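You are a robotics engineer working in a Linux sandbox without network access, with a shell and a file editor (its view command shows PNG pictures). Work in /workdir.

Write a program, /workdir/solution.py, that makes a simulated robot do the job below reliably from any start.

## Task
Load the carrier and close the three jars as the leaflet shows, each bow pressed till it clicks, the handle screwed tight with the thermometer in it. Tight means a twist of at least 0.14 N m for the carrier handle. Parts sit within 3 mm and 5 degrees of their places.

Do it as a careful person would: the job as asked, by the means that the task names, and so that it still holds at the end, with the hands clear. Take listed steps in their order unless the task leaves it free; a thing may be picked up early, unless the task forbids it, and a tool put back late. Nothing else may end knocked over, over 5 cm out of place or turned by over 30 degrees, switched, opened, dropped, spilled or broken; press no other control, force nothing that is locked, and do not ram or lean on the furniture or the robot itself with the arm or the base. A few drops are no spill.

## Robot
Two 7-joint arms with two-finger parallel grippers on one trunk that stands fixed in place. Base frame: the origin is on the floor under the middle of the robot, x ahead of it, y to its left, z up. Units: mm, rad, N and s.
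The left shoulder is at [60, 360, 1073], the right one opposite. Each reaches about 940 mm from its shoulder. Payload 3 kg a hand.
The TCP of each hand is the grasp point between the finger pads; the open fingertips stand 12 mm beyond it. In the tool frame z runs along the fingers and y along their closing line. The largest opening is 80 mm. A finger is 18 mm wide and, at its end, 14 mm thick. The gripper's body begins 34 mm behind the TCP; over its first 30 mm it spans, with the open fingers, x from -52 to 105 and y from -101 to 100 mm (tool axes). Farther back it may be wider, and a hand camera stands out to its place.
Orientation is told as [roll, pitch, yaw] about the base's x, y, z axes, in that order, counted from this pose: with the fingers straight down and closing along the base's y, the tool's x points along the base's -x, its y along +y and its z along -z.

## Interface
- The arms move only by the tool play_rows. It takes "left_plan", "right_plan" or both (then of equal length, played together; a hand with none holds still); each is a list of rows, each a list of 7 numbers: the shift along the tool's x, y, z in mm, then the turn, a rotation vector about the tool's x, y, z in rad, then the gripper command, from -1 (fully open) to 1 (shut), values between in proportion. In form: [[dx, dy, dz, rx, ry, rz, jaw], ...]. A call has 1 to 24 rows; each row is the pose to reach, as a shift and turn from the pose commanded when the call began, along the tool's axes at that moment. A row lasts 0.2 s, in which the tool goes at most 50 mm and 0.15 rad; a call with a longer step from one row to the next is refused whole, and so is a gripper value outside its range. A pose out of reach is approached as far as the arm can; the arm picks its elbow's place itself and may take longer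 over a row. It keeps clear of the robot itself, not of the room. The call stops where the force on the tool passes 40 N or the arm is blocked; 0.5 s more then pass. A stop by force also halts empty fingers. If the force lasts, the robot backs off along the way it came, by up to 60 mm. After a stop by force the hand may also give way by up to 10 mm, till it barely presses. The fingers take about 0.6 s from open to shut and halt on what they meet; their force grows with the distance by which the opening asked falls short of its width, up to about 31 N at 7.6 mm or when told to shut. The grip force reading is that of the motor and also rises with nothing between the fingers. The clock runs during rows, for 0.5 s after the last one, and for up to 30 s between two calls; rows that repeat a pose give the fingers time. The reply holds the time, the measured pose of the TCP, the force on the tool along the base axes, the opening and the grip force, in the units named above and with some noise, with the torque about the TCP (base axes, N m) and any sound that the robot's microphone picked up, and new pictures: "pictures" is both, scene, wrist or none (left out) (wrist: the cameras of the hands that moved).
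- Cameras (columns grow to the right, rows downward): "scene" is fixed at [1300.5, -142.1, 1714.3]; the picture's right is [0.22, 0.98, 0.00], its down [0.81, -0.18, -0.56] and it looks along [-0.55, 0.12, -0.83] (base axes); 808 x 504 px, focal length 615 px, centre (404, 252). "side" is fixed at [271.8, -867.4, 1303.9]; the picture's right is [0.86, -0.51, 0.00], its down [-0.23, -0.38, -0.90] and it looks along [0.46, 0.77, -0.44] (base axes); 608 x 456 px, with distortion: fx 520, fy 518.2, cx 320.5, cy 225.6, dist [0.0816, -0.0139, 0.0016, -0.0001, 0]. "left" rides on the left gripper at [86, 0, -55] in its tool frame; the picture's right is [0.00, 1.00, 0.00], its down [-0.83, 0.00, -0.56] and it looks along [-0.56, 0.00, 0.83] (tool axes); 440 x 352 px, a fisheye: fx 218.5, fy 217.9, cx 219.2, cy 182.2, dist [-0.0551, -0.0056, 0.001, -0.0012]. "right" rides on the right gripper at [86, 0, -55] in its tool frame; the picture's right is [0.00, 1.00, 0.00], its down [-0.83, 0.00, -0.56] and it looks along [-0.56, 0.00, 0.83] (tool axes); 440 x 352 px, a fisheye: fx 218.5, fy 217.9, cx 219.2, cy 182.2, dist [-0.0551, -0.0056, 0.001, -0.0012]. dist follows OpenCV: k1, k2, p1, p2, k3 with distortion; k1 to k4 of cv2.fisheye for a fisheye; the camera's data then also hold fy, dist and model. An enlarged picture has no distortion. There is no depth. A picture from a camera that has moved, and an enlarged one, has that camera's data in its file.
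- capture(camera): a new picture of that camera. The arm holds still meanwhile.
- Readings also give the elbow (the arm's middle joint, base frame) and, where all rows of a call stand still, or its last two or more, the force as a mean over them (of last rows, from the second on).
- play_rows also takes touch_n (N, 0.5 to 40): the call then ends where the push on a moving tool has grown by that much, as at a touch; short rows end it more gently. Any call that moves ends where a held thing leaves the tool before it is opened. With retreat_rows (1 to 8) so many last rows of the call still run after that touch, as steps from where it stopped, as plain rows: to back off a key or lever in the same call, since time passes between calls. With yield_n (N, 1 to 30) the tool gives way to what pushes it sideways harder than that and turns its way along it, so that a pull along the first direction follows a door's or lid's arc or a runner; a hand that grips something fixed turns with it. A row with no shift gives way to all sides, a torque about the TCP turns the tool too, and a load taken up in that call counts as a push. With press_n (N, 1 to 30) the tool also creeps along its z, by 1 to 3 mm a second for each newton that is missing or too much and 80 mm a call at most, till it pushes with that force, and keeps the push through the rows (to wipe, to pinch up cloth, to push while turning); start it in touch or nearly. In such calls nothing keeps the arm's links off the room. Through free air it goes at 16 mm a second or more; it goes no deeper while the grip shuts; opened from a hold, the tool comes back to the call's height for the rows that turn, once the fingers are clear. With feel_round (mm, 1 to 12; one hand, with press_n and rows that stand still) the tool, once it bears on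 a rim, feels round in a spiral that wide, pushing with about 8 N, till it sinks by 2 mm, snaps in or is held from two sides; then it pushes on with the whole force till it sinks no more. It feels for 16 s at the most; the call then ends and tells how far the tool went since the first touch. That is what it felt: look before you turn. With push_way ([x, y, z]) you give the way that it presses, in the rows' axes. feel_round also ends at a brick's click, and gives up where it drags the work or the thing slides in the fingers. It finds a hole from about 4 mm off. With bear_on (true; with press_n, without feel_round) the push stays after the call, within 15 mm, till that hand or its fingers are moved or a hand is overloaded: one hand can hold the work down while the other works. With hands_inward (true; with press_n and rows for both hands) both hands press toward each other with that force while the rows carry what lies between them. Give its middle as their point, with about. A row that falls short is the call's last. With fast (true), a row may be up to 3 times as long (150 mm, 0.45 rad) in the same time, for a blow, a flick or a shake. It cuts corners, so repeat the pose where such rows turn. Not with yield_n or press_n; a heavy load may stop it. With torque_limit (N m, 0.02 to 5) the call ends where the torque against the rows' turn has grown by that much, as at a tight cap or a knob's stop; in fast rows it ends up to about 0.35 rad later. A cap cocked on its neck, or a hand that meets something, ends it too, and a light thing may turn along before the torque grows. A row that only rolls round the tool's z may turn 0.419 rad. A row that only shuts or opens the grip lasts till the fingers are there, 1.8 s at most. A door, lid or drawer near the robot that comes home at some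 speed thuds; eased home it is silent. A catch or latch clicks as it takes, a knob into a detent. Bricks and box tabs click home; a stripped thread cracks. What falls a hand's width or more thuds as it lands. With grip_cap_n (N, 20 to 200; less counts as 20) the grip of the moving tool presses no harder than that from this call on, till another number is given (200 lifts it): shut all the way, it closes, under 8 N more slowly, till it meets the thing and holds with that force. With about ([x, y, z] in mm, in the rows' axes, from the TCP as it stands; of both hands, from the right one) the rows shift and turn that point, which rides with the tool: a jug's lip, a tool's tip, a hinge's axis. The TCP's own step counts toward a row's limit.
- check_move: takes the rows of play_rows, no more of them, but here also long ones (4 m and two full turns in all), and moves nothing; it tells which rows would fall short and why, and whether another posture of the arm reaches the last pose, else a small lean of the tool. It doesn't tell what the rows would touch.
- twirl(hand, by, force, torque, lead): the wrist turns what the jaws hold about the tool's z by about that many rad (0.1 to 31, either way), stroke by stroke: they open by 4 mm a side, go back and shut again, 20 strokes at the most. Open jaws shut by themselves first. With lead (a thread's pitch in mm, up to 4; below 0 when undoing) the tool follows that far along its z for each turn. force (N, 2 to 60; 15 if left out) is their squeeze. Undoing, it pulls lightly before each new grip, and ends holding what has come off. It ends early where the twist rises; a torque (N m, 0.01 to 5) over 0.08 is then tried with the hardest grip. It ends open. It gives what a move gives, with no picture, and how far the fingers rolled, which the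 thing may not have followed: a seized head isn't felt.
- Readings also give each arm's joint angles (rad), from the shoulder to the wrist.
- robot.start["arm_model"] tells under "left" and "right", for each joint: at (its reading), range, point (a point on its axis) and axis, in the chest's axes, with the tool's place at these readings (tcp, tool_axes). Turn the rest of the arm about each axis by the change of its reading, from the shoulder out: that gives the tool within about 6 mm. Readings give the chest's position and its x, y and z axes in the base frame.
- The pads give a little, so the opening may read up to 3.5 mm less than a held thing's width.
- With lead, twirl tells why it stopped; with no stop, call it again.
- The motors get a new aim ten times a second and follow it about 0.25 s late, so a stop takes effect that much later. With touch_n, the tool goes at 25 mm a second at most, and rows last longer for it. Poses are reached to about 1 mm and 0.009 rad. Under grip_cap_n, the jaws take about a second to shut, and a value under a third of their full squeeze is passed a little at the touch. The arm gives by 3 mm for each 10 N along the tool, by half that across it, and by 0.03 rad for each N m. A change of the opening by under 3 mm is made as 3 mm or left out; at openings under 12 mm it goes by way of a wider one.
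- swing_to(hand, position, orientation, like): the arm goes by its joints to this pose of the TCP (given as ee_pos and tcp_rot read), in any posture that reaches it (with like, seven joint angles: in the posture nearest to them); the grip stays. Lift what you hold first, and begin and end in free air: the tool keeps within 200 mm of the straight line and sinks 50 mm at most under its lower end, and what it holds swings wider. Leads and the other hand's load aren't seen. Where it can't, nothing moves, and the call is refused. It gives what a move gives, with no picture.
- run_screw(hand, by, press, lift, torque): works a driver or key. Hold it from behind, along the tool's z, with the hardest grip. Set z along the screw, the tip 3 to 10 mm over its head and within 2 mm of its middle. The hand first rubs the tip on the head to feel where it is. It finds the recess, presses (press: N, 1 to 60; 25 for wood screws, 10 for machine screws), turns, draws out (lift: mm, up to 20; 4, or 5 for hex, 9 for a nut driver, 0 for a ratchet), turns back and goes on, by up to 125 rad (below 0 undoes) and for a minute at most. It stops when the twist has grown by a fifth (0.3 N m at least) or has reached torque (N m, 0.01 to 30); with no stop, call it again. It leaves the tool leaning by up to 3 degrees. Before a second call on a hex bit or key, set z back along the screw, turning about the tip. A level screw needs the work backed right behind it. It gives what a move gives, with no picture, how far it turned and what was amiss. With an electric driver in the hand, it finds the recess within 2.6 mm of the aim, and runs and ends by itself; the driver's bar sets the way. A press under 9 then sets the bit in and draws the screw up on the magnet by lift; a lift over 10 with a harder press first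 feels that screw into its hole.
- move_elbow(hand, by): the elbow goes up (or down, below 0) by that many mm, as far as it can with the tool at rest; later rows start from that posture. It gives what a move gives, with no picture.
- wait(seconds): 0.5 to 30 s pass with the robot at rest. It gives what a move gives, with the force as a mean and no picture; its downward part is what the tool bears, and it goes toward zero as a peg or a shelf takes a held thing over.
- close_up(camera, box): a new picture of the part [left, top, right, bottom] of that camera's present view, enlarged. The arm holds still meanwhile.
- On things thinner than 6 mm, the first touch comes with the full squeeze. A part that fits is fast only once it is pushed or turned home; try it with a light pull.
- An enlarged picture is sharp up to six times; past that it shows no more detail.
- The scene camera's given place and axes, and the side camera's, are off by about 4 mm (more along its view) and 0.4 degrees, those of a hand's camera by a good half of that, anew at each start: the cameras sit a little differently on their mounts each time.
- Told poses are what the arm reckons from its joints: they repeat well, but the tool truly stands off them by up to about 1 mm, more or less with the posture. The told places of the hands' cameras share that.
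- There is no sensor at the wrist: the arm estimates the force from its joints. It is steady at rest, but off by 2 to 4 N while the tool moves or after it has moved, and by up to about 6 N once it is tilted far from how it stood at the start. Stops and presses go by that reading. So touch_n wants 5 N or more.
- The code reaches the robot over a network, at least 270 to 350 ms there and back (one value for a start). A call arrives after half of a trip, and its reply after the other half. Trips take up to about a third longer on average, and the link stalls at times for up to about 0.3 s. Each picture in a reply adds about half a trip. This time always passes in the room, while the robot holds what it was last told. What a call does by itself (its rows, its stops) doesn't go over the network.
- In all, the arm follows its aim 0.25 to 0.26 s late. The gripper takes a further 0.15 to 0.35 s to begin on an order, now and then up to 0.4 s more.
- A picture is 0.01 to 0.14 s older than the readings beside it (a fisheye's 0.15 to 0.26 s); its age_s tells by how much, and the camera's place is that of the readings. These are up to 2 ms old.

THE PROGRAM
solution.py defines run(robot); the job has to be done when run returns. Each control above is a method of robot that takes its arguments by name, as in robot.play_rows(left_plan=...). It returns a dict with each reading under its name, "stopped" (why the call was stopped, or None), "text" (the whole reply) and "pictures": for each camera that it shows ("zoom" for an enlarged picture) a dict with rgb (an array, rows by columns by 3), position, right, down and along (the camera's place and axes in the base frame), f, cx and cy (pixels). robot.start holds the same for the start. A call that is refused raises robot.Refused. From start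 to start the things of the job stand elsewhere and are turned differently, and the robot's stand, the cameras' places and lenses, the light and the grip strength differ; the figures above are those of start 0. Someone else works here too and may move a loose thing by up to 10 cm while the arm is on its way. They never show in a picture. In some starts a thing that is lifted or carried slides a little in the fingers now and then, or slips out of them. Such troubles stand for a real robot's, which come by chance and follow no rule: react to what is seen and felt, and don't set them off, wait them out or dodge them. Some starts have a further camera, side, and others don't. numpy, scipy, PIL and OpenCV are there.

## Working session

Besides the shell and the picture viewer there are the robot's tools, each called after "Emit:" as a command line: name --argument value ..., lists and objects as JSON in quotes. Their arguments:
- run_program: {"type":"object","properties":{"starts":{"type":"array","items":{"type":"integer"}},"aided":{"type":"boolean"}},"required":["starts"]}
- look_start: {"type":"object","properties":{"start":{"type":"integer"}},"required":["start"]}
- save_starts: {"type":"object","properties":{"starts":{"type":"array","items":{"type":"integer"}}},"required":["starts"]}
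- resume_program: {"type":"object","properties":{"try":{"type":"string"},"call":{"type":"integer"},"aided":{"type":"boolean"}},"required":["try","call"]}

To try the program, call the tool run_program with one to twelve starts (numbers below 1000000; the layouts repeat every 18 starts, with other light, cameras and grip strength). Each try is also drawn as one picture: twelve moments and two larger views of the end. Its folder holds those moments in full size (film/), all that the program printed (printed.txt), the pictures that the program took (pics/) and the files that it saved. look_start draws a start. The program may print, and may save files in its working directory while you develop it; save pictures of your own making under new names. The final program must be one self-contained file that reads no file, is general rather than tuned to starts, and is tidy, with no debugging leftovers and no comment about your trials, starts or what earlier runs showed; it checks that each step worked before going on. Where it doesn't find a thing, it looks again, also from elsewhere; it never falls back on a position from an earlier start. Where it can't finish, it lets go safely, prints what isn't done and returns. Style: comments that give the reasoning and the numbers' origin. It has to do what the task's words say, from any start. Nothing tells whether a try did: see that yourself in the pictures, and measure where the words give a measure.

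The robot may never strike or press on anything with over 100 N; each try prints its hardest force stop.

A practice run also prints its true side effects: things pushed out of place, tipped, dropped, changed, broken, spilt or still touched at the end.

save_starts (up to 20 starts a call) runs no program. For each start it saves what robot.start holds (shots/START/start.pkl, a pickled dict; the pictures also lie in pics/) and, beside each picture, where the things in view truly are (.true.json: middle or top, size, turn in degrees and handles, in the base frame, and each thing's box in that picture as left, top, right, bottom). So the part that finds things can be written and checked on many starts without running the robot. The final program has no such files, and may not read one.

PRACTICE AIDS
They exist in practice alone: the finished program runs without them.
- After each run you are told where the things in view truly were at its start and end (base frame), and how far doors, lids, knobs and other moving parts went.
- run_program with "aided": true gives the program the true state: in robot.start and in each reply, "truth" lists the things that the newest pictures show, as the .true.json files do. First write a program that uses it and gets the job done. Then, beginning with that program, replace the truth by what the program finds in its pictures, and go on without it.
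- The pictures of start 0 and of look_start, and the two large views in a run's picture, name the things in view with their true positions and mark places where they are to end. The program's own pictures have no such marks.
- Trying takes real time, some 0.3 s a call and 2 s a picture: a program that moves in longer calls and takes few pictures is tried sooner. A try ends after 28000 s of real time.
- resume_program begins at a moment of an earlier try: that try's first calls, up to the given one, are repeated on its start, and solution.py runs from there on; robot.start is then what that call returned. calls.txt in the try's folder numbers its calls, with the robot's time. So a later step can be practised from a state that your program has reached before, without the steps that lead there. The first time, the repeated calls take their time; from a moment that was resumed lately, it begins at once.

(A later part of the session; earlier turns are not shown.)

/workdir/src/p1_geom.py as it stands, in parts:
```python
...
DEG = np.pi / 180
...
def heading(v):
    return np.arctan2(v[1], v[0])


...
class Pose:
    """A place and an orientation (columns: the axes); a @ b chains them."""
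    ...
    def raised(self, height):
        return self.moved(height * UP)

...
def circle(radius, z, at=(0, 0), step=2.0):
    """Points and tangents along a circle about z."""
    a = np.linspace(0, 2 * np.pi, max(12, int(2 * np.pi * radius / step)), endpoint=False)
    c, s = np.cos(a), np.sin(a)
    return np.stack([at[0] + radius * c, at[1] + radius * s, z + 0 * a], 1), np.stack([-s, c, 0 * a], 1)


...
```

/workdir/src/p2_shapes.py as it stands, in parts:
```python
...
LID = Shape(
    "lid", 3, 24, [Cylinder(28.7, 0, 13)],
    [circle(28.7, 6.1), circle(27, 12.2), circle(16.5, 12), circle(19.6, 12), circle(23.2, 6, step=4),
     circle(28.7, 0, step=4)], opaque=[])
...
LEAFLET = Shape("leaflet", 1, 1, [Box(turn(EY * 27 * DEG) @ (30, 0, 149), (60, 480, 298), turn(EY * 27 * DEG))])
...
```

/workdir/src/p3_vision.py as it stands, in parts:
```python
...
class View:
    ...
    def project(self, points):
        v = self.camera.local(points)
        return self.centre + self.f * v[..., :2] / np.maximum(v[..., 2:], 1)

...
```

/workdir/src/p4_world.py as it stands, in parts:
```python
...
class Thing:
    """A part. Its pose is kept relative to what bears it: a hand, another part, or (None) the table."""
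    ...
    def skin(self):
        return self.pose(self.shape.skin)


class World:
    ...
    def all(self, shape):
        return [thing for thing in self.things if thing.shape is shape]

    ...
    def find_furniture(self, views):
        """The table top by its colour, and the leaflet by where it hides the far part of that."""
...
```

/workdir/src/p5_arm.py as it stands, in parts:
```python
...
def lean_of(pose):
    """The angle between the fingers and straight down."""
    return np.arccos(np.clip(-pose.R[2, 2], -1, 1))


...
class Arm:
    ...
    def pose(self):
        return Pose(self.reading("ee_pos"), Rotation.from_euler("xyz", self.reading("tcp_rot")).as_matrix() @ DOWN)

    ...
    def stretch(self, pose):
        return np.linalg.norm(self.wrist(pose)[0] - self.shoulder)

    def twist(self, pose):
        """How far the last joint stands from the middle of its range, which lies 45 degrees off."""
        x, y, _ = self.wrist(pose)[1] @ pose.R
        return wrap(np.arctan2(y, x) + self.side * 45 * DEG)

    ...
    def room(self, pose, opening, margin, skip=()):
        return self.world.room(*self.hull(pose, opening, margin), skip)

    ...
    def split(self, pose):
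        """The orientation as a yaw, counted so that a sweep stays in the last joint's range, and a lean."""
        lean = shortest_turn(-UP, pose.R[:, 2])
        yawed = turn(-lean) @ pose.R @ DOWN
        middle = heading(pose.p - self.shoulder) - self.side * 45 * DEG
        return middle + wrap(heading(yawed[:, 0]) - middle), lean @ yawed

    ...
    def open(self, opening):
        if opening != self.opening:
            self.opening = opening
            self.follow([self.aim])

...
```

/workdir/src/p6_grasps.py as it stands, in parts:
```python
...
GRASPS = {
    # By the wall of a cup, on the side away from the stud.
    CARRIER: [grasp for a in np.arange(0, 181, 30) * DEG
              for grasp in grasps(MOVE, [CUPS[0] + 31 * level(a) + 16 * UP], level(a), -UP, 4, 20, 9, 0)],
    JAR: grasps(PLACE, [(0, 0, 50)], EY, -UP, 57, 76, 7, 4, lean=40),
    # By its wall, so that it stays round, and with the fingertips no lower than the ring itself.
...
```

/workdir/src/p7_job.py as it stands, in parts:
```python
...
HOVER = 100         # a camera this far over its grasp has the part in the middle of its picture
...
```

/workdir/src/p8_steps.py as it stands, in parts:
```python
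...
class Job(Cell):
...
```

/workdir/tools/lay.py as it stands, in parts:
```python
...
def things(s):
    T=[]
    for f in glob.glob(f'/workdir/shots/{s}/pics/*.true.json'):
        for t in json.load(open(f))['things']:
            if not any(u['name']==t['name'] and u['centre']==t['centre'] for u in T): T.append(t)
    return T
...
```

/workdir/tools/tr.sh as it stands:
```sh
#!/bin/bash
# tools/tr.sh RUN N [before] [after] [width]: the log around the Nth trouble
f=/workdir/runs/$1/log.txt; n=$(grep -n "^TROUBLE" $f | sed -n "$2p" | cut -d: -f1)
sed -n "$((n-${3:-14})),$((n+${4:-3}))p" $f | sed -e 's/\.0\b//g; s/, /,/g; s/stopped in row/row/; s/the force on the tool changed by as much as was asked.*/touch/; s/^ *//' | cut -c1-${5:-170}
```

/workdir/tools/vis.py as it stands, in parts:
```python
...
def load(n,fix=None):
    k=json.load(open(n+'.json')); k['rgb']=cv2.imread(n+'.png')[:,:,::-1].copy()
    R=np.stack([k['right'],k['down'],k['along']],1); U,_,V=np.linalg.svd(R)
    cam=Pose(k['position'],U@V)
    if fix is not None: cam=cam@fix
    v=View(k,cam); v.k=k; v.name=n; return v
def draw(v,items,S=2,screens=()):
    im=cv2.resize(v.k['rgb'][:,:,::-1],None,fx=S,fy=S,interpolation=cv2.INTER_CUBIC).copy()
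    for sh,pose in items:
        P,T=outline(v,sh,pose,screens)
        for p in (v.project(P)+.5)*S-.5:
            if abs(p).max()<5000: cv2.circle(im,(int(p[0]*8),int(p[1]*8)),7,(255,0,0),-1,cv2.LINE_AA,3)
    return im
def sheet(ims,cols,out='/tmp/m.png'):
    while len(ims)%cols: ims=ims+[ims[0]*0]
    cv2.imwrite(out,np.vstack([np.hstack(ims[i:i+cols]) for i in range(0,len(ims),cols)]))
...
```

View /workdir/start0/pics/000_scene.png

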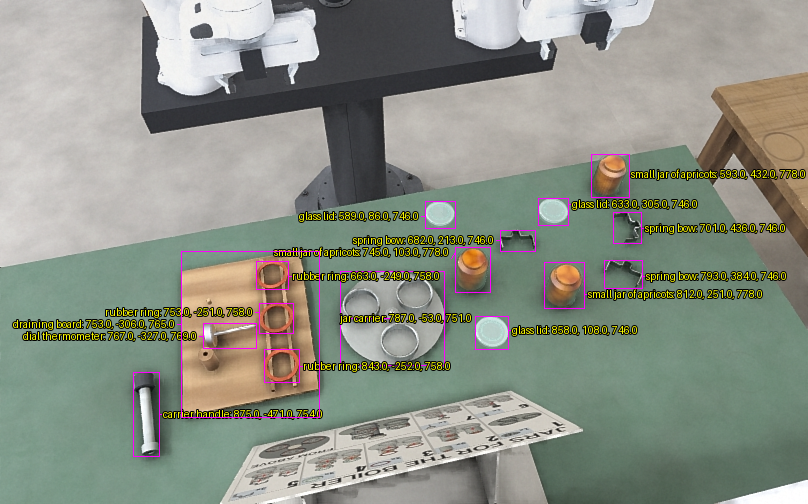

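```bash
cd /workdir && ls runs/019_start0 | head -20; ls runs/019_start0/film; sed -n 1,140p runs/019_start0/log.txt | sed -e 's/\.0\b//g; s/, /,/g' | cut -c1-200
```

```text
calls.txt
film
film.png
log.txt
pics
printed.txt
solution.py
v001.json
v001.png
v002.json
v002.png
v003.json
v003.png
v004.json
v004.png
v005.json
v005.png
v006.json
v006.png
v007.json
00_0s.png
01_28s.png
02_86s.png
03_136s.png
04_188s.png
05_235s.png
06_329s.png
07_406s.png
08_566s.png
09_700s.png
10_969s.png
11_1044s.png
    c1 t=3 l 13  p=[399,450.3,1000.5] r=[0,-0,-90] F=[-0.5,-1.4,0.2] Tz=-0.14 w=80.1  
    c2 t=7 r 13  p=[400.2,-449.7,999.5] r=[0,-0,90] F=[-1.8,-0.8,-2.1] Tz=0.12 w=80.1  
explore 
    c3 t=11 l 16  p=[594.4,150.1,1063.5] r=[-0,24,180] F=[-1.5,0.3,-0.1] Tz=-0.1 w=80.1  
    c5 t=13 l 5  p=[794,150.1,1064.7] r=[-0,24,-180] F=[-1,-1.3,0.3] Tz=0.11 w=80.1  
    c7 t=16 l 8  p=[794.4,450.5,1064] r=[0,24,-180] F=[-0.6,-0.1,0.8] Tz=-0.02 w=80.1  
    c9 t=19 l 6  p=[594.3,450.5,1063.5] r=[0,24,-180] F=[-0.4,-0.7,0.1] Tz=0.03 w=80.1  
    c11 t=24 l 16  p=[399.6,450,999.4] r=[0,0,-90] F=[0.3,-0.6,-0.3] Tz=-0.03 w=80.1  
    c12 t=28 r 16  p=[594,-149.6,1064.7] r=[0,24,180] F=[-1.1,-1.5,-0.2] Tz=0.07 w=80.1  
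    c14 t=30 r 5  p=[793.6,-150,1065.2] r=[0,24,180] F=[-1.8,-1,0.9] Tz=-0.03 w=80.1  
    c16 t=33 r 8  p=[794.4,-449.5,1065] r=[-0,24,-180] F=[-2.7,0,0.5] Tz=-0.01 w=80.1  
    c18 t=36 r 6  p=[594.3,-450.2,1064.4] r=[0,24,180] F=[-1.2,-1.9,0.1] Tz=0.04 w=80.1  
find_parts ,,,,,,,carrier
  things leaflet@[1057,-97,860] carrier@[784,-53,751]
calibrate right
    c20 t=43 r 20  p=[721.4,-142.6,908.1] r=[-0,5,54] F=[-3.5,-1.5,0.1] Tz=0.1 w=80.1  
    c21 t=45 r 5  p=[753.2,-65.6,868.6] r=[-0,0,23] F=[-2.5,-0.4,-0.2] Tz=0.08 w=80.1  
  v009 carrier loose=[5,5,4,1,1,3] m=0.94/489 at=[791.7,-49.3,752.1] d=[7.8,3.5,0.9] rot=[-0,-0.2,0.1] 5.1s
    c23 t=54 r 13  p=[796.6,-83.1,869.3] r=[-0,0,113] F=[-3.3,-2.1,-2.1] Tz=-0.04 w=80.1  
  v010 carrier loose=[5,5,4,1,1,3] m=0.86/493 at=[785.1,-47.7,751.4] d=[1.2,5.1,0.2] rot=[0.1,-0.1,-0] 5.2s
    c25 t=64 r 15  p=[784.4,-52.1,874.3] r=[0,15,-157] F=[-3.1,-1.2,-0.1] Tz=0.1 w=80.1  
  v011 carrier loose=[5,5,4,1,1,3] m=0.95/492 at=[784,-53.8,750.4] d=[0,-1.1,-0.8] rot=[0.1,0.1,-0] 4.5s
  lens [-1,-3.2,-2.8] [0.09,0.08,0.06]
calibrate left
    c27 t=73 r 18  p=[399,-449.3,1000.8] r=[0,0,90] F=[-4.1,-0.9,-0.8] Tz=-0.04 w=80.1  
    c28 t=77 l 15  p=[732.8,-21.2,857.1] r=[0,-15,-29] F=[-0.3,-0.1,1] Tz=-0.04 w=80.1  
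  v012 carrier loose=[5,5,4,1,1,3] m=0.85/476 at=[789.9,-52.1,753.7] d=[2.3,-0.5,1.7] rot=[-0,-0.1,0.1] 4.2s
    c30 t=86 l 15  p=[776.8,-8.2,866.1] r=[15,0,-120] F=[-0.2,0.3,0.9] Tz=0.05 w=80.1  
  v013 carrier loose=[5,5,4,1,1,3] m=0.86/488 at=[788.1,-52.3,753.1] d=[0.5,-0.7,1.1] rot=[-0.2,0.1,0.2] 4.2s
    c32 t=94 l 15  p=[788.6,-52.4,875.6] r=[0,15,150] F=[-0.2,0.3,1.5] Tz=-0.06 w=80.1  
  v014 carrier loose=[5,5,4,1,1,3] m=0.91/493 at=[787.6,-50.4,752.5] d=[-0,1.2,0.5] rot=[0,0.1,0.2] 4.0s
  lens [0.2,-1.4,0.1] [0.12,-0.01,0]
find_parts ,,,,,,,
  things leaflet@[1057,-97,860] carrier@[789,-51,752] board@[753,-305,765] ring@[665,-248,759] ring@[845,-252,759] ring@[755,-251,759] jar@[814,251,781] jar@[748,104,778] jar@[595,432,781] handle@[877
fetch_carrier 
pick carrier@[789,-51,752] 
    c34 t=121 l 19  p=[399.6,450,999.3] r=[0,-0,-90] F=[1.3,-1.1,0.9] Tz=-0.01 w=80.1  
    c35 t=125 r 13  p=[731.1,-101.1,865.2] r=[0,0,92] F=[-2.3,-0.7,-1.9] Tz=-0.03 w=80.1  
    c36 t=126 r 1  p=[731.5,-101.4,865] r=[0,-0,92] F=[-3.9,-0.8,-1.6] Tz=-0.04 w=20  
  v015 carrier loose=[3,3,0.7,0,0,2] m=0.92/450 at=[787.8,-51.9,752.1] d=[-1.3,-0.5,0.1] rot=[0,-0,-0.2] 0.2s
    c38 t=128 r 3  p=[730,-101.5,840.8] r=[0,0,92] F=[-3.7,-1,-0.8] Tz=0.02 w=20  
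    c39 t=132 r 7 {'touch_n': 8} p=[730.1,-101.9,777.1] r=[0,0,92] F=[-3.9,-0.9,-0.2] Tz=0.03 w=20  
    c40 t=134 r 4 {'touch_n': 8} p=[730.4,-102.1,765.9] r=[0,0,92] F=[-3.5,0.4,-1.9] Tz=0.04 w=20  
  v016 carrier loose=[2,2,0.7,0,0,2] m=0.92/221 at=[787.5,-51.8,752.1] d=[-0.3,0,0] rot=[0,-0,0] 0.1s
    c42 t=136 r 1  p=[730.3,-102.2,766.1] r=[-0,0,91] F=[-4,0.5,-1.9] Tz=-0.03 w=4.4  
  GOT carrier@[788,-52,752] right role=2 spot=[26.8,71.5,16] lean=0 w=4.4 in tool [-0.4,0,9.5]
    c43 t=141 r 20 {'touch_n': 15} p=[632.7,-92.3,766.1] r=[-0,0,91] F=[-1,-2.3,1.9] Tz=-0.16 w=4.4  
    c44 t=142 r 4 {'touch_n': 15} p=[612.6,-90,765.8] r=[-0,0,91] F=[-1.4,-0.4,-0.6] Tz=-0.24 w=4.4  
    c45 t=144 r 1  p=[612.5,-90,765.8] r=[-0,0,91] F=[-3.5,0,-1.1] Tz=-0.1 w=20.3  
    c46 t=147 r 12  p=[641.9,-54.9,870.4] r=[0,0,28] F=[-3.7,-1,-0.7] Tz=-0.08 w=20.3  
  v017 carrier loose=[3,3,0.7,0,0,2] m=0.96/468 at=[672.4,-40.3,752.3] d=[2,-0.7,0.3] rot=[0,-0,-2.9] 0.2s
  lane [[789,-51,741],[670,-40,741]]
fetch_carrier 
  lane None
pick jar@[814,251,781],jar@[748,104,778],jar@[595,432,781]
    c48 t=152 r 13  p=[399,-450.3,998.5] r=[-0,-0,90] F=[-2.8,0.6,-0.4] Tz=0 w=20.3  
    c49 t=154 l 6  p=[595.2,433,898.7] r=[-0,-0,-90] F=[0.1,-0.3,0.8] Tz=0.05 w=80.1  
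    c50 t=155 l 1  p=[595.2,432.8,898.7] r=[-0,-0,-90] F=[0.3,0,0.5] Tz=-0.14 w=75.9  
  v018 jar loose=[4,4,0.5,0,0,0] m=0.83/268 at=[594.5,432.7,778.3] d=[-0.5,0.3,-0.2] rot=[-0,0,-0] 0.1s
    c52 t=157 l 4  p=[595.1,432.7,840.5] r=[0,-0,-90] F=[-0.4,-0.3,-0.4] Tz=-0.06 w=75.9  
    c53 t=160 l 4 {'touch_n': 8} p=[594,432.7,809.5] r=[-0,-0,-90] F=[-0.2,-1,0.5] Tz=-0.04 w=75.9  
    c54 t=161 l 4 {'touch_n': 8} p=[594.2,433,797.5] r=[-0,-0,-90] F=[0.6,-0.1,0.8] Tz=0.09 w=75.9  
  v019 jar loose=[2,2,0.5,0,0,0] m=0.67/214 at=[594.9,433,778] d=[0.3,0.2,-0.2] rot=[-0,0,-0] 0.1s
    c56 t=164 l 1  p=[594.5,433,797.6] r=[0,0,-90] F=[1,-0.1,1.7] Tz=-0.01 w=58.2  
  GOT jar@[595,433,778] left role=0 spot=[0,0,50] lean=0 w=58.2 in tool [-0,-0,7.6]
put_on left jar
    c57 t=169 l 20  p=[628.3,60.8,885.3] r=[0,0,-91] F=[0.1,-0.3,-2.8] Tz=0.04 w=58.2  
    c58 t=171 l 6  p=[642.4,-87.8,885.2] r=[0,0,-92] F=[0.4,-0.4,-1.4] Tz=-0.02 w=58.2  
  v020 carrier loose=[3,3,0.7,0,0,2] m=0.91/443 at=[674,-40.1,752.2] d=[1.6,0.2,-0.2] rot=[-0,-0,0] 0.2s
sight_held left jar@[643,-88,866]
  v021 jar loose=[2,0.5,2,1.5,2.5,0] m=0.63/205 at=[643.4,-88.2,865.7] d=[0.8,-0.5,0.1] rot=[-0.1,0.1,-0] 0.1s
  v021 jar loose=[5,1.3,5,3.8,6.3,0] m=0.67/205 at=[643.5,-88.4,865.7] d=[1,-0.7,0] rot=[-0.2,0,-0] 0.3s
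    c61 t=174 l 1  p=[643.2,-87.2,885.6] r=[0,0,-92] F=[0.7,0.1,-1.1] Tz=-0.06 w=58.2  
    c62 t=177 l 6 {'touch_n': 8} p=[642.9,-87.4,825] r=[0,0,-92] F=[0,-1.2,-0.7] Tz=0.13 w=58.2  
    c63 t=178 l 1  p=[643.2,-87.4,821.5] r=[0,0,-92] F=[-0.1,-0.4,-1.9] Tz=0 w=58.2  
    c64 t=179 l 1  p=[643.2,-87.4,821.8] r=[0,0,-92] F=[0,-0.4,-1.9] Tz=-0.01 w=58.2  
    c65 t=180 l 1  p=[643.2,-87.4,821.9] r=[0,0,-92] F=[0,-0.3,-2] Tz=0.01 w=58.2  
    c66 t=182 l 1  p=[643.2,-87.4,821.9] r=[0,0,-92] F=[0,-0.4,-1.9] Tz=0 w=58.2  
insert left  
    c67 t=185 l 12 {'touch_n': 6} p=[644,-87.8,803] r=[0,0,-92] F=[-0.2,0,-1.8] Tz=-0.07 w=58.2 STOP stopped in row 12 (left hand): the force on the tool changed by as much as was asked; the commanded
    c68 t=186 l 1  p=[643.2,-87.5,803.2] r=[0,0,-92] F=[0.2,0.2,1.2] Tz=0.02 w=76.2  
    c69 t=188 l 4  p=[643.5,-87.2,862] r=[0,0,-92] F=[-0.9,-0.7,-0.8] Tz=-0.01 w=76.2  
check left jar@[645,-88,784] carrier@[674,-40,752] 
  v022 jar loose=[1.5,1.5,1,1,1,0] m=0.82/264 at=[645.6,-88.2,783.5] d=[0.8,-0.4,-0.2] rot=[-0.1,0.1,0] 0.1s
pick jar@[814,251,781],jar@[748,104,778]
    c71 t=192 l 6  p=[746.7,103.7,896.4] r=[-0,0,-90] F=[0.9,-0.7,0.3] Tz=-0.03 w=76.2  
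  v023 jar loose=[4,4,0.5,0,0,0] m=0.83/268 at=[746.4,104.7,778.5] d=[-1.1,0.3,-0] rot=[0,0,0] 0.1s
    c73 t=194 l 2  p=[746.3,104.9,839.7] r=[-0,0,-90] F=[0.2,-0.6,-0.5] Tz=-0.06 w=76.2  
    c74 t=196 l 4 {'touch_n': 8} p=[745.8,105.6,809.3] r=[-0,0,-90] F=[0.8,0.4,0.5] Tz=0.17 w=76.2  
    c75 t=198 l 4 {'touch_n': 8} p=[745.9,105.4,796.8] r=[-0,0,-90] F=[0,-0.7,1.1] Tz=-0.07 w=76.2  
  v024 jar loose=[2,2,0.5,0,0,0] m=0.74/204 at=[746.8,104.5,778.4] d=[0.3,-0.2,-0.1] rot=[-0,0,0] 0.1s
    c77 t=202 l 1  p=[745.9,105.5,797.1] r=[-0,0,-90] F=[-0.1,-0.2,1.5] Tz=-0.05 w=55.1  
  GOT jar@[746,105,778] left role=0 spot=[0,0,50] lean=0 w=55.1 in tool [-1,0,6.7]
put_on left jar
    c78 t=206 l 13  p=[729.6,-39.8,885.4] r=[-0,-0,-76] F=[0,-0.4,-2.1] Tz=-0.06 w=55.1  
  v025 carrier loose=[3,3,0.7,0,0,2] m=0.90/375 at=[673.6,-39.9,752] d=[-0.4,0.2,-0.1] rot=[-0,0,-0] 0.2s
sight_held left jar@[730,-41,867]
  v026 jar loose=[2,0.5,2,1.5,2.5,0] m=0.56/193 at=[730.2,-40.4,866.4] d=[0.4,0.4,-0.3] rot=[1.1,1.4,-0] 0.1s
  v026 jar loose=[5,1.3,5,3.8,6.3,0] m=0.64/173 at=[731.6,-40.9,867] d=[1.7,-0.1,0.3] rot=[-0.1,-0.2,0] 0.4s
    c81 t=209 l 1  p=[729.1,-40.6,885.6] r=[1,-1,-76] F=[-0.2,0.3,-1.7] Tz=-0.11 w=55.1  
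    c82 t=212 l 6 {'touch_n': 8} p=[728.6,-40,825.6] r=[1,-1,-76] F=[1.7,0.7,-1.2] Tz=0.11 w=55.1  
    c83 t=213 l 1  p=[728.7,-39.9,821.5] r=[1,-1,-76] F=[0.3,-0.4,-1.5] Tz=0.06 w=55.1  
    c84 t=214 l 1  p=[728.7,-39.8,821.6] r=[1,-1,-76] F=[0.3,-0.4,-1.6] Tz=0.06 w=55.1  
    c85 t=215 l 1  p=[728.2,-40.8,821.7] r=[1,-1,-76] F=[0.6,-0.4,-0.9] Tz=-0.03 w=55.1  
    c86 t=216 l 1  p=[728.2,-40.8,821.7] r=[1,-1,-76] F=[0.7,-0.5,-0.9] Tz=-0.03 w=55.1  
insert left  
    c87 t=219 l 12 {'touch_n': 6} p=[728.3,-40.3,812.3] r=[1,-1,-76] F=[0.4,-0.1,-1.6] Tz=-0.16 w=55.1 STOP stopped in row 8 (left hand): the force on the tool changed by as much as was asked; the com
    c88 t=222 l 3 {'press_n': 8,'feel_round': 4} p=[728.5,-40.5,802.1] r=[0,-1,-76] F=[0.6,0.7,-1.3] Tz=0.06 w=55.1 STOP stopped in row 3 (left hand): it sank and bears again,or is held from two sides
    c89 t=223 l 1  p=[728.8,-40.4,802.4] r=[0,-1,-76] F=[0.6,0.8,-1.7] Tz=0.06 w=55.1  
    c90 t=225 l 3 {'touch_n': 6} p=[729,-40.4,802.1] r=[0,-1,-76] F=[1.5,-0.1,-1.8] Tz=-0.01 w=55.1 STOP stopped in row 3 (left hand): the force on the tool changed by as much as was asked; the comman
    c91 t=226 l 1  p=[729.2,-40.5,802.1] r=[0,-1,-76] F=[1.1,0.6,0.9] Tz=0 w=75.9  
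    c92 t=228 l 4  p=[728.8,-39.8,861.8] r=[0,-1,-76] F=[0.1,0.9,-1.2] Tz=-0.17 w=75.9  
check left jar@[730,-41,783] carrier@[674,-40,752] 
  v027 jar loose=[1.5,1.5,1,1,1,0] m=0.83/263 at=[730.8,-41.9,783.4] d=[1.2,-0.5,-0.1] rot=[-0,0,-0] 0.1s
pick jar@[814,251,781]
    c94 t=231 l 8  p=[814,251.7,899.4] r=[0,-0,-75] F=[0.5,-1.1,-0.6] Tz=-0.03 w=75.9  
  v028 jar loose=[4,4,0.5,0,0,0] m=0.88/269 at=[813.7,251.5,778.6] d=[-0.1,0,0.1] rot=[-0,0,-0] 0.1s
    c96 t=233 l 4  p=[813.6,250.8,840.5] r=[0,-0,-75] F=[0.3,-0.4,0.9] Tz=-0.01 w=75.9  
    c97 t=235 l 4 {'touch_n': 8} p=[813.7,251.4,809.9] r=[0,-0,-75] F=[-0.5,-0.9,1.5] Tz=0.07 w=75.9  
    c98 t=237 l 4 {'touch_n': 8} p=[813.7,251.3,797.3] r=[0,0,-75] F=[1.3,-0.8,1.1] Tz=0.06 w=75.9  
  v029 jar loose=[2,2,0.5,0,0,0] m=0.75/210 at=[813.7,252.1,778.4] d=[0,0.6,-0.2] rot=[-0,0,-0] 0.1s
    c100 t=240 l 1  p=[813.7,251.2,797.6] r=[0,0,-75] F=[0.9,-0.8,0.9] Tz=0.11 w=58  
  GOT jar@[814,252,778] left role=0 spot=[0,0,50] lean=0 w=58 in tool [0.8,0,7.2]
put_on left jar
    c101 t=244 l 19  p=[647.4,7.7,885.5] r=[0,0,-76] F=[0.8,0.1,-2.1] Tz=-0.12 w=58  
  v030 carrier loose=[3,3,0.7,0,0,2] m=0.98/197 at=[674.4,-40.2,752.3] d=[0.8,-0.3,0.2] rot=[0,-0,-0.3] 0.2s
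sight_held left jar@[647,9,866]
  v031 jar loose=[2,0.5,2,1.5,2.5,0] m=0.68/205 at=[648.8,9.2,866.6] d=[1.6,0.7,0.3] rot=[-0.2,0.2,-0] 0.1s
  v031 jar loose=[5,1.3,5,3.8,6.3,0] m=0.69/205 at=[648.9,9.2,866.6] d=[1.7,0.7,0.3] rot=[-0.2,0.1,-0] 0.4s
    c104 t=247 l 1  p=[646.5,7.3,885.8] r=[0,0,-76] F=[0.8,-0.2,-2.3] Tz=-0.1 w=58  
    c105 t=250 l 7 {'touch_n': 8} p=[647.1,6.7,825.8] r=[0,0,-76] F=[-0.4,0.6,-1.1] Tz=0 w=58  
    c106 t=251 l 1  p=[646.9,7,822] r=[0,0,-76] F=[0.3,-0.4,-1.7] Tz=-0.02 w=58  
    c107 t=252 l 1  p=[646.8,7.1,822.2] r=[0,0,-76] F=[0.3,-0.3,-1.7] Tz=-0.02 w=58  
    c108 t=254 l 1  p=[646.3,8.1,821.8] r=[1,0,-77] F=[1.3,-0.7,-0.7] Tz=-0.04 w=58  
    c109 t=255 l 1  p=[646.4,8.2,821.7] r=[1,0,-77] F=[1.3,-0.7,-0.7] Tz=-0.05 w=58  
insert left  
    c110 t=258 l 12 {'touch_n': 6} p=[646.9,7.1,802.7] r=[1,0,-77] F=[-0.1,0.3,-2.2] Tz=0.02 w=58 STOP stopped in row 12 (left hand): the force on the tool changed by as much as was asked; the command
    c111 t=260 l 1  p=[647.1,7.1,802.8] r=[1,0,-76] F=[-0.6,0.2,-0.1] Tz=0 w=76.2  
    c112 t=261 l 4  p=[647.3,7.6,861.8] r=[1,0,-76] F=[-0.6,0.1,0.2] Tz=-0.05 w=76.2  
check left jar@[648,9,784] carrier@[674,-40,752] 
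```

```bash
cd /workdir && cat tools/vis.py tools/lay.py; python3 - <<'E'
import pickle
s=pickle.load(open('shots/0/start.pkl','rb'))
print(s.keys()); 
import pprint; pprint.pprint(s['arm_model'],width=200,compact=True)
E
```

```text
import sys,json,glob,os
_src=''.join(open(f).read() for f in sorted(glob.glob('/workdir/src/p[1-8]_*.py')))
exec(compile(_src,'src','exec'))
def load(n,fix=None):
    k=json.load(open(n+'.json')); k['rgb']=cv2.imread(n+'.png')[:,:,::-1].copy()
    R=np.stack([k['right'],k['down'],k['along']],1); U,_,V=np.linalg.svd(R)
    cam=Pose(k['position'],U@V)
    if fix is not None: cam=cam@fix
    v=View(k,cam); v.k=k; v.name=n; return v
def draw(v,items,S=2,screens=()):
    im=cv2.resize(v.k['rgb'][:,:,::-1],None,fx=S,fy=S,interpolation=cv2.INTER_CUBIC).copy()
    for sh,pose in items:
        P,T=outline(v,sh,pose,screens)
        for p in (v.project(P)+.5)*S-.5:
            if abs(p).max()<5000: cv2.circle(im,(int(p[0]*8),int(p[1]*8)),7,(255,0,0),-1,cv2.LINE_AA,3)
    return im
def sheet(ims,cols,out='/tmp/m.png'):
    while len(ims)%cols: ims=ims+[ims[0]*0]
    cv2.imwrite(out,np.vstack([np.hstack(ims[i:i+cols]) for i in range(0,len(ims),cols)]))
def rz(deg): return turn(UP*deg*DEG)
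np.set_printoptions(precision=2,suppress=True,linewidth=170)
def grid(*ticks): return np.stack(np.meshgrid(*ticks,indexing='ij'),-1).reshape(-1,len(ticks))
def find3(v,sh,g,loose,r=6,dz=5,step=1.,screens=()):
    G=grid(np.arange(-r,r+.1,step),np.arange(-r,r+.1,step),np.arange(-dz,dz+.1,step))+g.p
    sc=rough_scores(v,sh,g.R,G,step*.7,screens); return refine(v,sh,g,loose,Pose(G[sc.argmax()],g.R),step*1.2,screens)
def resp(v,P,T,cap=12):
    uv=v.project(P); n=v.normals(P,T); ok=v.inside(uv)
    g=cv2.remap(v.gradient,uv[None].astype(np.float32),None,cv2.INTER_LINEAR)[0]
    a=g[:,0]*(n[:,0]**2-n[:,1]**2)+g[:,1]*2*n[:,0]*n[:,1]
    e=np.sign(a)*np.sqrt(np.abs(a))/v.grain
    return np.sign(e)*np.log1p(np.abs(e)/3)*ok
def peaks(S,axes,n=12,size=5):
    from scipy.ndimage import maximum_filter
    idx=np.argwhere(S==maximum_filter(S,size)); idx=idx[np.argsort(-S[tuple(idx.T)])][:n]
    return [(*[round(float(a[i]),2) for a,i in zip(axes,k)],round(float(S[tuple(k)]),2)) for k in idx]
def hough(fits,rs,zs,n=12):
    S=np.zeros((len(rs),len(zs))); a=np.linspace(0,2*np.pi,60,endpoint=False); U=np.stack([np.cos(a),np.sin(a),0*a],1); Tn=np.stack([-U[:,1],U[:,0],0*a],1)
    for v,pose in fits:
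        for i,r in enumerate(rs):
            P=(r*U[None]+zs[:,None,None]*UP).reshape(-1,3); T=np.tile(Tn,(len(zs),1))
            S[i]+=resp(v,pose(P),T@pose.R.T).reshape(len(zs),-1).mean(1)/len(fits)
    return S,peaks(S,(rs,zs),n)
def cross_m(v): return np.array([[0,-v[2],v[1]],[v[2],0,-v[0]],[-v[1],v[0],0]])
def calib(obs,zs=.5):
    A=[];b=[]
    def add(row,val,s): A.append(np.atleast_2d(row)/s); b.append(np.atleast_1d(val)/s)
    for cam,pose in obs:
        v=cam.local(pose.p)
        add(np.hstack([-cam.R,cam.R@cross_m(v),np.eye(3)]),pose.p,.4)
        add(np.hstack([np.zeros((2,3)),-cam.R[:2],np.zeros((2,3))]),shortest_turn(UP,pose.R[:,2])[:2],.2*DEG)
    add(np.eye(9)[:3],np.zeros(3),3); add(np.eye(9)[3:6],np.zeros(3),.25*DEG); add(np.eye(9)[8],740,zs)
    A=np.vstack(A);b=np.concatenate(b); x=np.linalg.lstsq(A,b,rcond=None)[0]
    return Pose(x[:3],turn(x[3:6])),x[6:],(A@x-b)[:5*len(obs)].reshape(-1,5)*[.4,.4,.4,.2,.2]
def fixes(d,verbose=False):
    C=[t for t in json.load(open(d+'/all.json')) if t['name']=='jar carrier'][0]; out={}
    for h in ('left','right'):
        obs=[]
        for f in sorted(glob.glob(d+f'/car_{h[0]}*.png')):
            v=load(f[:-4]); g=Pose([*C['centre'][:2],740],rz(C['yaw']))
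            F=find3(v,CARRIER,g,[10,10,10,2,2,3],7,7); obs.append((v.camera,F.pose))
            if verbose>1: print('   %.2f'%F.match,F.pose.p-g.p,turn_of(F.pose.R@g.R.T)/DEG)
        fx,P,res=calib(obs); out[h]=fx
        if verbose:
            f2,P2,res2=calib(obs,50); f3,P3,_=calib(obs[0:3:2])
            print(d[-6:],h,fx.p,turn_of(fx.R)/DEG,'P',P-g.p,'rms',np.sqrt((res**2).mean(0)),'| free z',P2-g.p,'| two views',f3.p-fx.p)
    return out
def profile(v,pose,r,z0,z1,k=12):
    e=pose.local(v.eye); side=level(heading(e)+np.pi/2)
    rr,zz=np.meshgrid(np.arange(-r,r,1/k),np.arange(z1,z0,-1/k))
    uv=v.project(pose(rr[...,None]*side+zz[...,None]*UP)).astype(np.float32)
    im=cv2.remap(v.k['rgb'][:,:,::-1].copy(),uv,None,cv2.INTER_CUBIC)
    for a in range(-int(r)//5*5,int(r),5):
        for b in range(int(z0)//5*5,int(z1)+1,5): cv2.circle(im,(int((a+r)*k),int((z1-b)*k)),2 if a%10==0 and b%10==0 else 1,(255,0,0) if a else (0,0,255),-1)
    for b in range(int(z0)//10*10,int(z1)+1,10): cv2.putText(im,str(b),(2,int((z1-b)*k)+4),0,.45,(0,255,255))
    return im
def ortho(v,pose,hx,hy,k=3,g=10):
    xx,yy=np.meshgrid(np.arange(-hx,hx,1/k),np.arange(hy,-hy,-1/k))
    uv=v.project(pose(np.stack([xx,yy,0*xx],-1))).astype(np.float32)
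    im=cv2.remap(v.k['rgb'][:,:,::-1].copy(),uv,None,cv2.INTER_CUBIC)
    for a in range(-int(hx)//g*g,int(hx),g):
        for b in range(-int(hy)//g*g,int(hy),g): cv2.circle(im,(int((a+hx)*k),int((hy-b)*k)),2 if a%(5*g)==0 and b%(5*g)==0 else 1,(255,0,0) if a or b else (0,0,255),-1)
    return im
import pickle
def FXload(): return {s:{h:Pose(*f) for h,f in d.items()} for s,d in pickle.load(open('/tmp/fx.pkl','rb')).items()}
def truth_pose(t):
    n=t['name'].split()[-1]; c=np.array(t['centre'],float); c0=np.array([c[0],c[1],t['foot_top_z'][0]])
    d=level((t['yaw']-90)*DEG)*np.sin(t['tilt']*DEG)+UP*np.cos(t['tilt']*DEG)
    if n=='bow':
        if t['tilt']<45: return BOW,Pose(c+4.7*UP,rz(t['yaw']))
        return BOW,Pose(c+4.7*d,np.column_stack([np.cross(UP,d),UP,d]))
    if n in('handle','thermometer'):
        return {'handle':HANDLE,'thermometer':THERMOMETER}[n],Pose(c-d*t['size'][2]/2,turn(shortest_turn(UP,d)))
    sh={'carrier':CARRIER,'apricots':JAR,'ring':RING,'lid':LID,'board':BOARD}.get(n)
    return sh,Pose(c0,rz(t['yaw']))
import json,glob,numpy as np
def things(s):
    T=[]
    for f in glob.glob(f'/workdir/shots/{s}/pics/*.true.json'):
        for t in json.load(open(f))['things']:
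            if not any(u['name']==t['name'] and u['centre']==t['centre'] for u in T): T.append(t)
    return T
if __name__=='__main__':
    SH={'L':np.array([60,360.]),'R':np.array([60,-360.])}
    for s in range(18):
        T=things(s); out=[]
        c=[t for t in T if t['name']=='jar carrier'][0]
        for n,k in (('small jar','J'),('glass lid','L'),('spring','B'),('rubber','R'),('carrier handle','H'),('dial','T')):
            out.append(k+':'+','.join('%d%s'%min((np.linalg.norm(np.array(t['centre'][:2])-SH[h]),h) for h in SH) for t in T if t['name'].startswith(n)))
        lf=[t for t in T if 'leaf' in t['name']]
        print(s,c['centre'][:2],' '.join(out),[(t['centre'],t['size'],t['yaw'],t['tilt']) for t in lf],set(t['name'] for t in T)-{'jar carrier','small jar of apricots','rubber ring','glass lid','dial thermometer','spring bow','carrier handle','draining board','leaflet'})
dict_keys(['stopped', 'text', 'time', 'left_ee_pos', 'left_tcp_rot', 'left_wrist_force', 'left_torque', 'left_gripper_width', 'left_grip_force', 'left_joint angles', 'left_elbow', 'right_ee_pos', 'right_tcp_rot', 'right_wrist_force', 'right_torque', 'right_gripper_width', 'right_grip_force', 'right_joint angles', 'right_elbow', 'chest position', 'chest axes', 'pictures', 'arm_model'])
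{'left': {'at': [0.04992, -0.15097, 0.06231, 2.21988, 0.01117, 1.07442, 0.10472],
          'axis': [[0.0, 0.0, -1.0], [0.0499, 0.9988, 0.0], [0.1502, -0.0075, -0.9886], [0.1112, 0.9938, 0.0094], [-0.8734, 0.0933, 0.4779], [0.1059, 0.9944, -0.0005], [0.0019, 0.0003, 1.0]],
          'point': [[60.0, 360.0, 0.0], [60.0, 360.0, 0.0], [12.5, 362.4, 312.4], [93.6, 353.2, 324.8], [468.1, 312.3, 213.7], [468.1, 312.3, 213.7], [555.4, 303.0, 106.6]],
          'range': [[-2.86234, 2.86234], [-1.72788, 1.72788], [-2.86234, 2.86234], [0.10472, 3.03687], [-2.86234, 2.86234], [-0.57596, 3.12414], [-3.64774, 2.07694]],
          'slides': [False, False, False, False, False, False, False],
          'tcp': [555.2, 302.9, 6.6],
          'tool_axes': [[-1.0, 0.0014, 0.0019], [0.0014, 1.0, -0.0003], [-0.0019, -0.0003, -1.0]]},
 'right': {'at': [0.20036, -0.26477, 0.16179, 2.43159, 0.05114, 0.9718, 0.32725],
           'axis': [[0.0, 0.0, 1.0], [-0.1989, 0.98, 0.0], [-0.2565, -0.0521, 0.9651], [-0.3488, 0.9363, -0.0422], [0.7821, 0.2659, -0.5636], [-0.3219, 0.9468, 0.0001], [0.0002, 0.0002, -1.0]],
           'point': [[60.0, -360.0, 0.0], [60.0, -360.0, 0.0], [-21.1, -376.5, 305.0], [53.3, -347.8, 326.3], [396.2, -226.7, 177.9], [396.2, -226.7, 177.9], [479.6, -198.4, 70.9]],
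           'range': [[-2.86234, 2.86234], [-1.72788, 1.72788], [-2.86234, 2.86234], [0.10472, 3.03687], [-2.86234, 2.86234], [-0.57596, 3.12414], [-3.64774, 2.07694]],
           'slides': [False, False, False, False, False, False, False],
           'tcp': [479.6, -198.4, -29.1],
           'tool_axes': [[-1.0, -0.0005, -0.0002], [-0.0005, 1.0, 0.0002], [0.0002, 0.0002, -1.0]]}}
```

```bash
cd /workdir && grep -c "^TROUBLE" runs/019_*/log.txt; grep -n "slipped" runs/01[5689]_*/log.txt; echo; n=$(grep "^TROUBLE" runs/019_start2/log.txt | grep -n slipped | cut -d: -f1); tools/tr.sh 019_start2 $n 6 3 220; echo; n=$(grep "^TROUBLE" runs/019_start3/log.txt | grep -n slipped | cut -d: -f1); tools/tr.sh 019_start3 $n 6 3 220
```

```text
runs/019_start0/log.txt:0
runs/019_start1/log.txt:9
runs/019_start10/log.txt:10
runs/019_start11/log.txt:8
runs/019_start12/log.txt:9
runs/019_start2/log.txt:1
runs/019_start3/log.txt:2
runs/019_start4/log.txt:1
runs/019_start6/log.txt:8
runs/019_start7/log.txt:10
runs/019_start8/log.txt:8
runs/019_start9/log.txt:9
runs/019_start2/log.txt:266:TROUBLE in put_on after c203: the ring slipped from the right hand
runs/019_start3/log.txt:141:TROUBLE in put_aside after c109: the jar slipped from the left hand

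v050 ring loose=[2,2,0.7,0,0,0] m=0.94/182 at=[806.7,-271.1,759.3] d=[-0,0.2,0.1] rot=[0,-0,-0] 0.1s
c201 t=448 r 1  p=[781.5,-264.7,769.4] r=[-0,-0,75] F=[-2.1,1.2,2.3] Tz=-0.18 w=6.1  
GOT ring@[807,-271,759] right role=0 spot=[0,26,1.5] lean=0 w=6.1 in tool [-0.3,0,10.1]
put_on right ring
c202 t=451 r 14  p=[725.6,-134,850.1] r=[-0,0,75] F=[-0.6,0,1.4] Tz=-0.17 w=0 STOP row 11 (right hand): the held thing left the tool; the commanded pose is now the measured one 
c203 t=453 r 1  p=[725.6,-133.9,849.9] r=[-0,-0,75] F=[-0.6,0.1,1.2] Tz=-0.16 w=20  
TROUBLE in put_on after c203: the ring slipped from the right hand
recover 
c204 t=454 r 1  p=[725.4,-134.1,862.5] r=[-0,0,75] F=[-1.1,0.8,0.1] Tz=-0.24 w=20  
lose ring@[751,-140,840]

v031 jar loose=[2,2,0.5,0,0,0] m=0.60/156 at=[951.1,319.2,778.5] d=[0.4,0.5,0.1] rot=[-0,0,0] 0.1s
c107 t=254 l 1  p=[951,319.1,799] r=[0,-40,-0] F=[-1.3,-0.3,3.1] Tz=-0.24 w=57.8  
GOT jar@[951,319,779] left role=2 spot=[0,0,50] lean=40 w=57.8 in tool [5.3,0,6.6]
put_aside left
c108 t=256 l 4  p=[950.7,319.3,886.2] r=[0,-40,-0] F=[-0.3,-2.4,1.8] Tz=0.04 w=47.8 STOP row 4 (left hand): the held thing left the tool; the commanded pose is now the measured one 
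c109 t=258 l 1  p=[950.7,319.3,886.2] r=[0,-40,-0] F=[-0.4,-2.2,1.6] Tz=0.02 w=76.2  
TROUBLE in put_aside after c109: the jar slipped from the left hand
recover 
c110 t=259 l 2  p=[950.3,318.9,928.7] r=[0,-40,-0] F=[-1,-1,2.9] Tz=-0.1 w=76.2  
lose jar@[951,319,866]
```

```bash
cd /workdir && python3 - <<'E'
import re,glob,collections,numpy as np
S=collections.defaultdict(list)
for f in sorted(glob.glob('runs/01[89]_*/log.txt')):
    L=open(f).read().split('\n'); stage=None; k=0
    for i,l in enumerate(L):
        if l and l[0]!=' ': stage=l.split()[0]; k=0
        m=re.match(r'  v(\d+) (\w+) loose=(\[.*?\]) m=([\d.]+)/(\d+) at=(\[.*?\]) d=(\[.*?\]) rot=(\[.*?\])',l)
        if m and m[2]!='carrier':
            lo=eval(m[3]); kind=stage+('-any' if lo[3]==6 else '-wide' if stage=='sight_held' and max(lo[:3])>4 else '-near' if stage=='pick' and max(lo[:3])<=2 else '')
            S[m[2],kind].append((float(m[4]),np.linalg.norm(eval(m[7])),np.linalg.norm(eval(m[8]))))
for k,v in sorted(S.items()):
    v=np.array(v); print('%-12s %-16s n=%3d'%(*k,len(v)),'match',np.percentile(v[:,0],[0,10,50,90]).round(2),'d',np.percentile(v[:,1],[50,90,100]).round(1),'rot',np.percentile(v[:,2],[50,90,100]).round(1))
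E
```

```text
bow          check            n= 20 match [0.89 0.9  0.93 0.95] d [1.  1.4 1.5] rot [0.4 0.6 0.9]
bow          pick             n= 38 match [0.69 0.86 0.92 0.95] d [2.  3.1 4.2] rot [0.4 1.1 4.2]
bow          pick-any         n=  2 match [0.92 0.92 0.92 0.93] d [4.2 4.5 4.5] rot [0.4 0.4 0.4]
bow          pick-near        n= 36 match [0.87 0.9  0.92 0.94] d [0.7 1.1 1.3] rot [0.  0.1 0.2]
bow          sight_held       n= 47 match [0.68 0.81 0.88 0.92] d [1.4 3.4 4.5] rot [0.6 1.3 1.9]
bow          sight_held-wide  n=  1 match [0.73 0.73 0.73 0.73] d [0.8 0.8 0.8] rot [2.7 2.7 2.7]
handle       check            n=  5 match [0.67 0.67 0.73 0.74] d [1.8 2.4 2.6] rot [0.2 0.3 0.3]
handle       check-any        n=  4 match [0.69 0.69 0.7  0.74] d [2.6 3.2 3.5] rot [0.2 1.  1.3]
handle       pick             n=  7 match [0.6  0.63 0.69 0.75] d [2.  2.8 3.2] rot [1.6 4.4 4.9]
handle       pick-any         n=  6 match [0.61 0.64 0.7  0.74] d [2.9 4.5 5. ] rot [3.1 5.4 5.6]
handle       pick-near        n=  7 match [0.54 0.63 0.82 0.84] d [0.8 2.4 2.5] rot [0.8 2.1 2.3]
handle       sight_held       n= 10 match [0.59 0.61 0.67 0.7 ] d [2.4 3.7 4.8] rot [0.5 1.2 1.8]
handle       sight_held-wide  n= 10 match [0.44 0.55 0.69 0.73] d [2.3 3.9 4.8] rot [0.5 1.  1.7]
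jar          check            n= 36 match [0.78 0.8  0.84 0.86] d [0.7 1.1 1.8] rot [0.1 0.2 0.3]
jar          pick             n= 58 match [0.03 0.73 0.86 0.89] d [ 1.1  2.5 14.3] rot [0. 0. 0.]
jar          pick-any         n=  6 match [0.03 0.05 0.44 0.82] d [ 5.7 11.7 13. ] rot [4.4 8.5 9.5]
jar          pick-near        n= 55 match [0.   0.49 0.72 0.79] d [0.4 0.8 1.8] rot [0. 0. 0.]
jar          sight_held       n= 44 match [0.4  0.53 0.68 0.74] d [0.9 1.6 2.6] rot [0.3 1.3 3.1]
jar          sight_held-wide  n= 43 match [0.41 0.54 0.68 0.74] d [1.1 3.5 9.1] rot [0.3 1.6 3.9]
lid          check            n= 26 match [0.72 0.78 0.84 0.9 ] d [0.7 1.3 2.5] rot [0.1 0.2 0.4]
lid          check-any        n=  1 match [0.69 0.69 0.69 0.69] d [1.2 1.2 1.2] rot [0.3 0.3 0.3]
lid          pick             n= 34 match [0.69 0.73 0.77 0.86] d [1.4 2.4 3.2] rot [0. 0. 0.]
lid          pick-any         n= 13 match [0.53 0.63 0.74 0.76] d [1.4 2.7 3.1] rot [ 0.7 12.9 13.8]
lid          pick-near        n= 34 match [0.57 0.68 0.75 0.81] d [0.5 0.8 1. ] rot [0. 0. 0.]
lid          sight_held       n= 26 match [0.43 0.48 0.67 0.74] d [1.2 2.1 2.8] rot [0.3 1.1 2.3]
lid          sight_held-wide  n= 23 match [0.33 0.58 0.66 0.71] d [1.2 2.3 3.1] rot [ 0.2  0.4 11.3]
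ring         check            n= 32 match [0.51 0.84 0.97 0.99] d [0.6 1.3 1.5] rot [0.1 0.3 1.3]
ring         check-any        n=  3 match [0.94 0.94 0.96 0.98] d [4.1 4.8 5. ] rot [ 8.4 10.  10.4]
ring         pick             n= 33 match [0.93 0.94 0.95 0.97] d [0.7 1.3 2.6] rot [0. 0. 0.]
ring         pick-near        n= 33 match [0.85 0.91 0.94 0.97] d [0.3 0.5 0.8] rot [0. 0. 0.]
ring         sight_held       n= 32 match [0.67 0.77 0.84 0.89] d [1.2 2.6 3.9] rot [0.4 1.1 1.5]
ring         sight_held-wide  n=  3 match [0.82 0.83 0.87 0.88] d [2.5 2.6 2.7] rot [0.4 0.7 0.8]
thermometer  check            n=  4 match [0.91 0.92 0.94 0.95] d [0.9 1.6 1.8] rot [0.2 0.3 0.3]
thermometer  pick             n=  8 match [0.42 0.5  0.75 0.82] d [2.4 5.5 7.8] rot [1.9 5.3 5.6]
thermometer  pick-any         n=  4 match [0.7  0.7  0.74 0.78] d [5.  6.3 6.6] rot [ 4.2 12.1 14. ]
thermometer  pick-near        n=  8 match [0.28 0.49 0.63 0.71] d [1.  2.2 4. ] rot [0.8 1.  1.1]
thermometer  sight_held       n=  8 match [0.37 0.63 0.81 0.85] d [2.2 4.4 8.1] rot [1.  2.9 2.9]
thermometer  sight_held-wide  n=  2 match [0.82 0.82 0.84 0.86] d [6.3 8.9 9.5] rot [1.6 2.4 2.6]
```

View /workdir/shots/11/pics/000_scene.png

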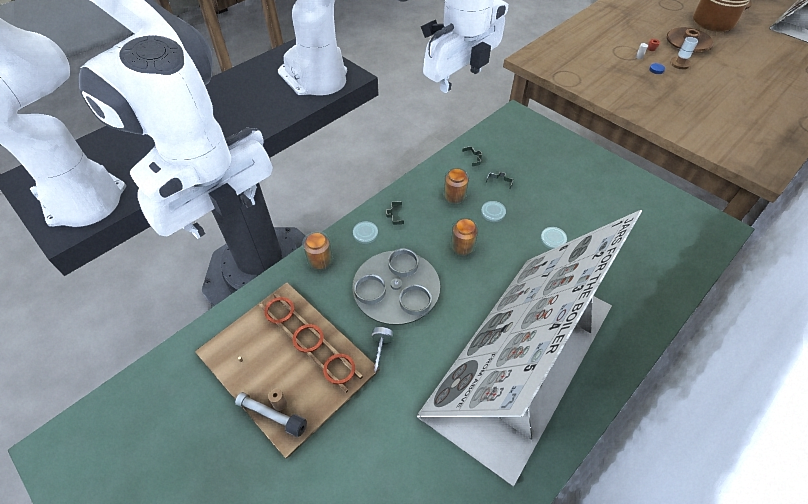

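```bash
cd /workdir && cat > /tmp/t33.py <<'E'
exec(open('/workdir/tools/fit.py').read().split("if __name__")[0])
class Fake: pass
r=Fake(); r.start=pickle.load(open('/workdir/shots/11/start.pkl','rb')); J=Job(r)
vs=[load(f'/workdir/runs/019_start11/v{i:03d}') for i in range(1,9)]
J.world.find_furniture(vs); L=J.world.all(LEAFLET)[0]; print(L.pose.p,heading(L.pose.R[:,0])/DEG)
th=Thing(LID,Pose((910,341,740.5))); J.world.things.append(th)
A=J.arms[0]
o=[(A.stretch(t),A.stretch(t.raised(HOVER)),A.twist(t)/DEG,A.room(t,g.opening,2,[th]),A.room(t,g.opening,2,[th,L]),lean_of(t)/DEG,heading(t.R[:,2])/DEG) for sp in LID.spins for g in GRASPS[LID] if lean_of(t:=th.pose@sp@g.pose)<45*DEG]
o=np.array(o); print(np.unique(o[(o[:,0]<716)].round(1),axis=0))
v=vs[2]; im=draw(v,[],1)
for p in v.project(L.pose(LEAFLET.skin[::3])): 
    if abs(p).max()<3000: cv2.circle(im,tuple(int(x) for x in p),1,(255,0,0),-1)
v=vs[1]; im2=draw(v,[],1)
sheet([im,im2],2)
E
python3 /tmp/t33.py
```

```text
[935.   55.  740.5] 9.0
[[ 682.7  658.1 -132.6  -40.9    0.5   40.    -0. ]
 [ 682.7  658.1   47.4  -40.9  -24.4   40.     0. ]
 [ 684.   660.2 -160.2  -17.9    0.5   40.   -15. ]
 [ 684.   660.2   19.8  -24.4  -24.4   40.   -15. ]
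 [ 684.6  661.1 -105.4  -65.     0.5   40.    15. ]
 [ 684.6  661.1   74.6  -65.   -24.4   40.    15. ]
 [ 690.1  668.3   -3.1  -24.4  -24.4   40.   -30. ]
 [ 690.1  668.3  176.9   -7.5    0.5   40.   -30. ]
 [ 691.8  670.4  -83.5  -84.4    0.5   40.    30. ]
 [ 691.8  670.4   96.5  -84.4  -24.4   40.    30. ]
 [ 694.9  675.7 -133.1  -45.6    0.8   30.     0. ]
 [ 694.9  675.7   46.9  -45.6   -5.7   30.    -0. ]
 [ 696.6  677.8 -154.9  -70.8    0.8   30.   -15. ]
 [ 696.6  677.8   25.1  -21.9   -5.7   30.   -15. ]
 [ 697.4  678.7 -111.5  -69.8    0.8   30.    15. ]
 [ 697.4  678.7   68.5  -69.8   -5.7   30.    15. ]
 [ 703.   685.4 -175.   -61.2    0.8   30.   -30. ]
 [ 703.   685.4    5.    -5.7   -5.7   30.   -30. ]
 [ 703.3  684.   -20.7  -24.4  -24.4   40.   -45. ]
 [ 703.3  684.   159.3   -2.4    0.5   40.   -45. ]
 [ 704.6  687.3  -91.9  -87.     0.8   30.    30. ]
 [ 704.6  687.3   88.1  -87.    -5.7   30.    30. ]
 [ 706.4  687.5  -66.7 -105.8    0.5   40.    45. ]
 [ 706.4  687.5  113.3 -105.8  -24.4   40.    45. ]
 [ 714.6  698.7  -12.5   -5.7   -5.7   30.   -45. ]
 [ 714.6  698.7  167.5  -73.7    0.8   30.   -45. ]
 [ 715.4  700.9 -133.4 -127.8    1.1   20.    -0. ]
 [ 715.4  700.9   46.6  -49.6    1.1   20.    -0. ]]
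```

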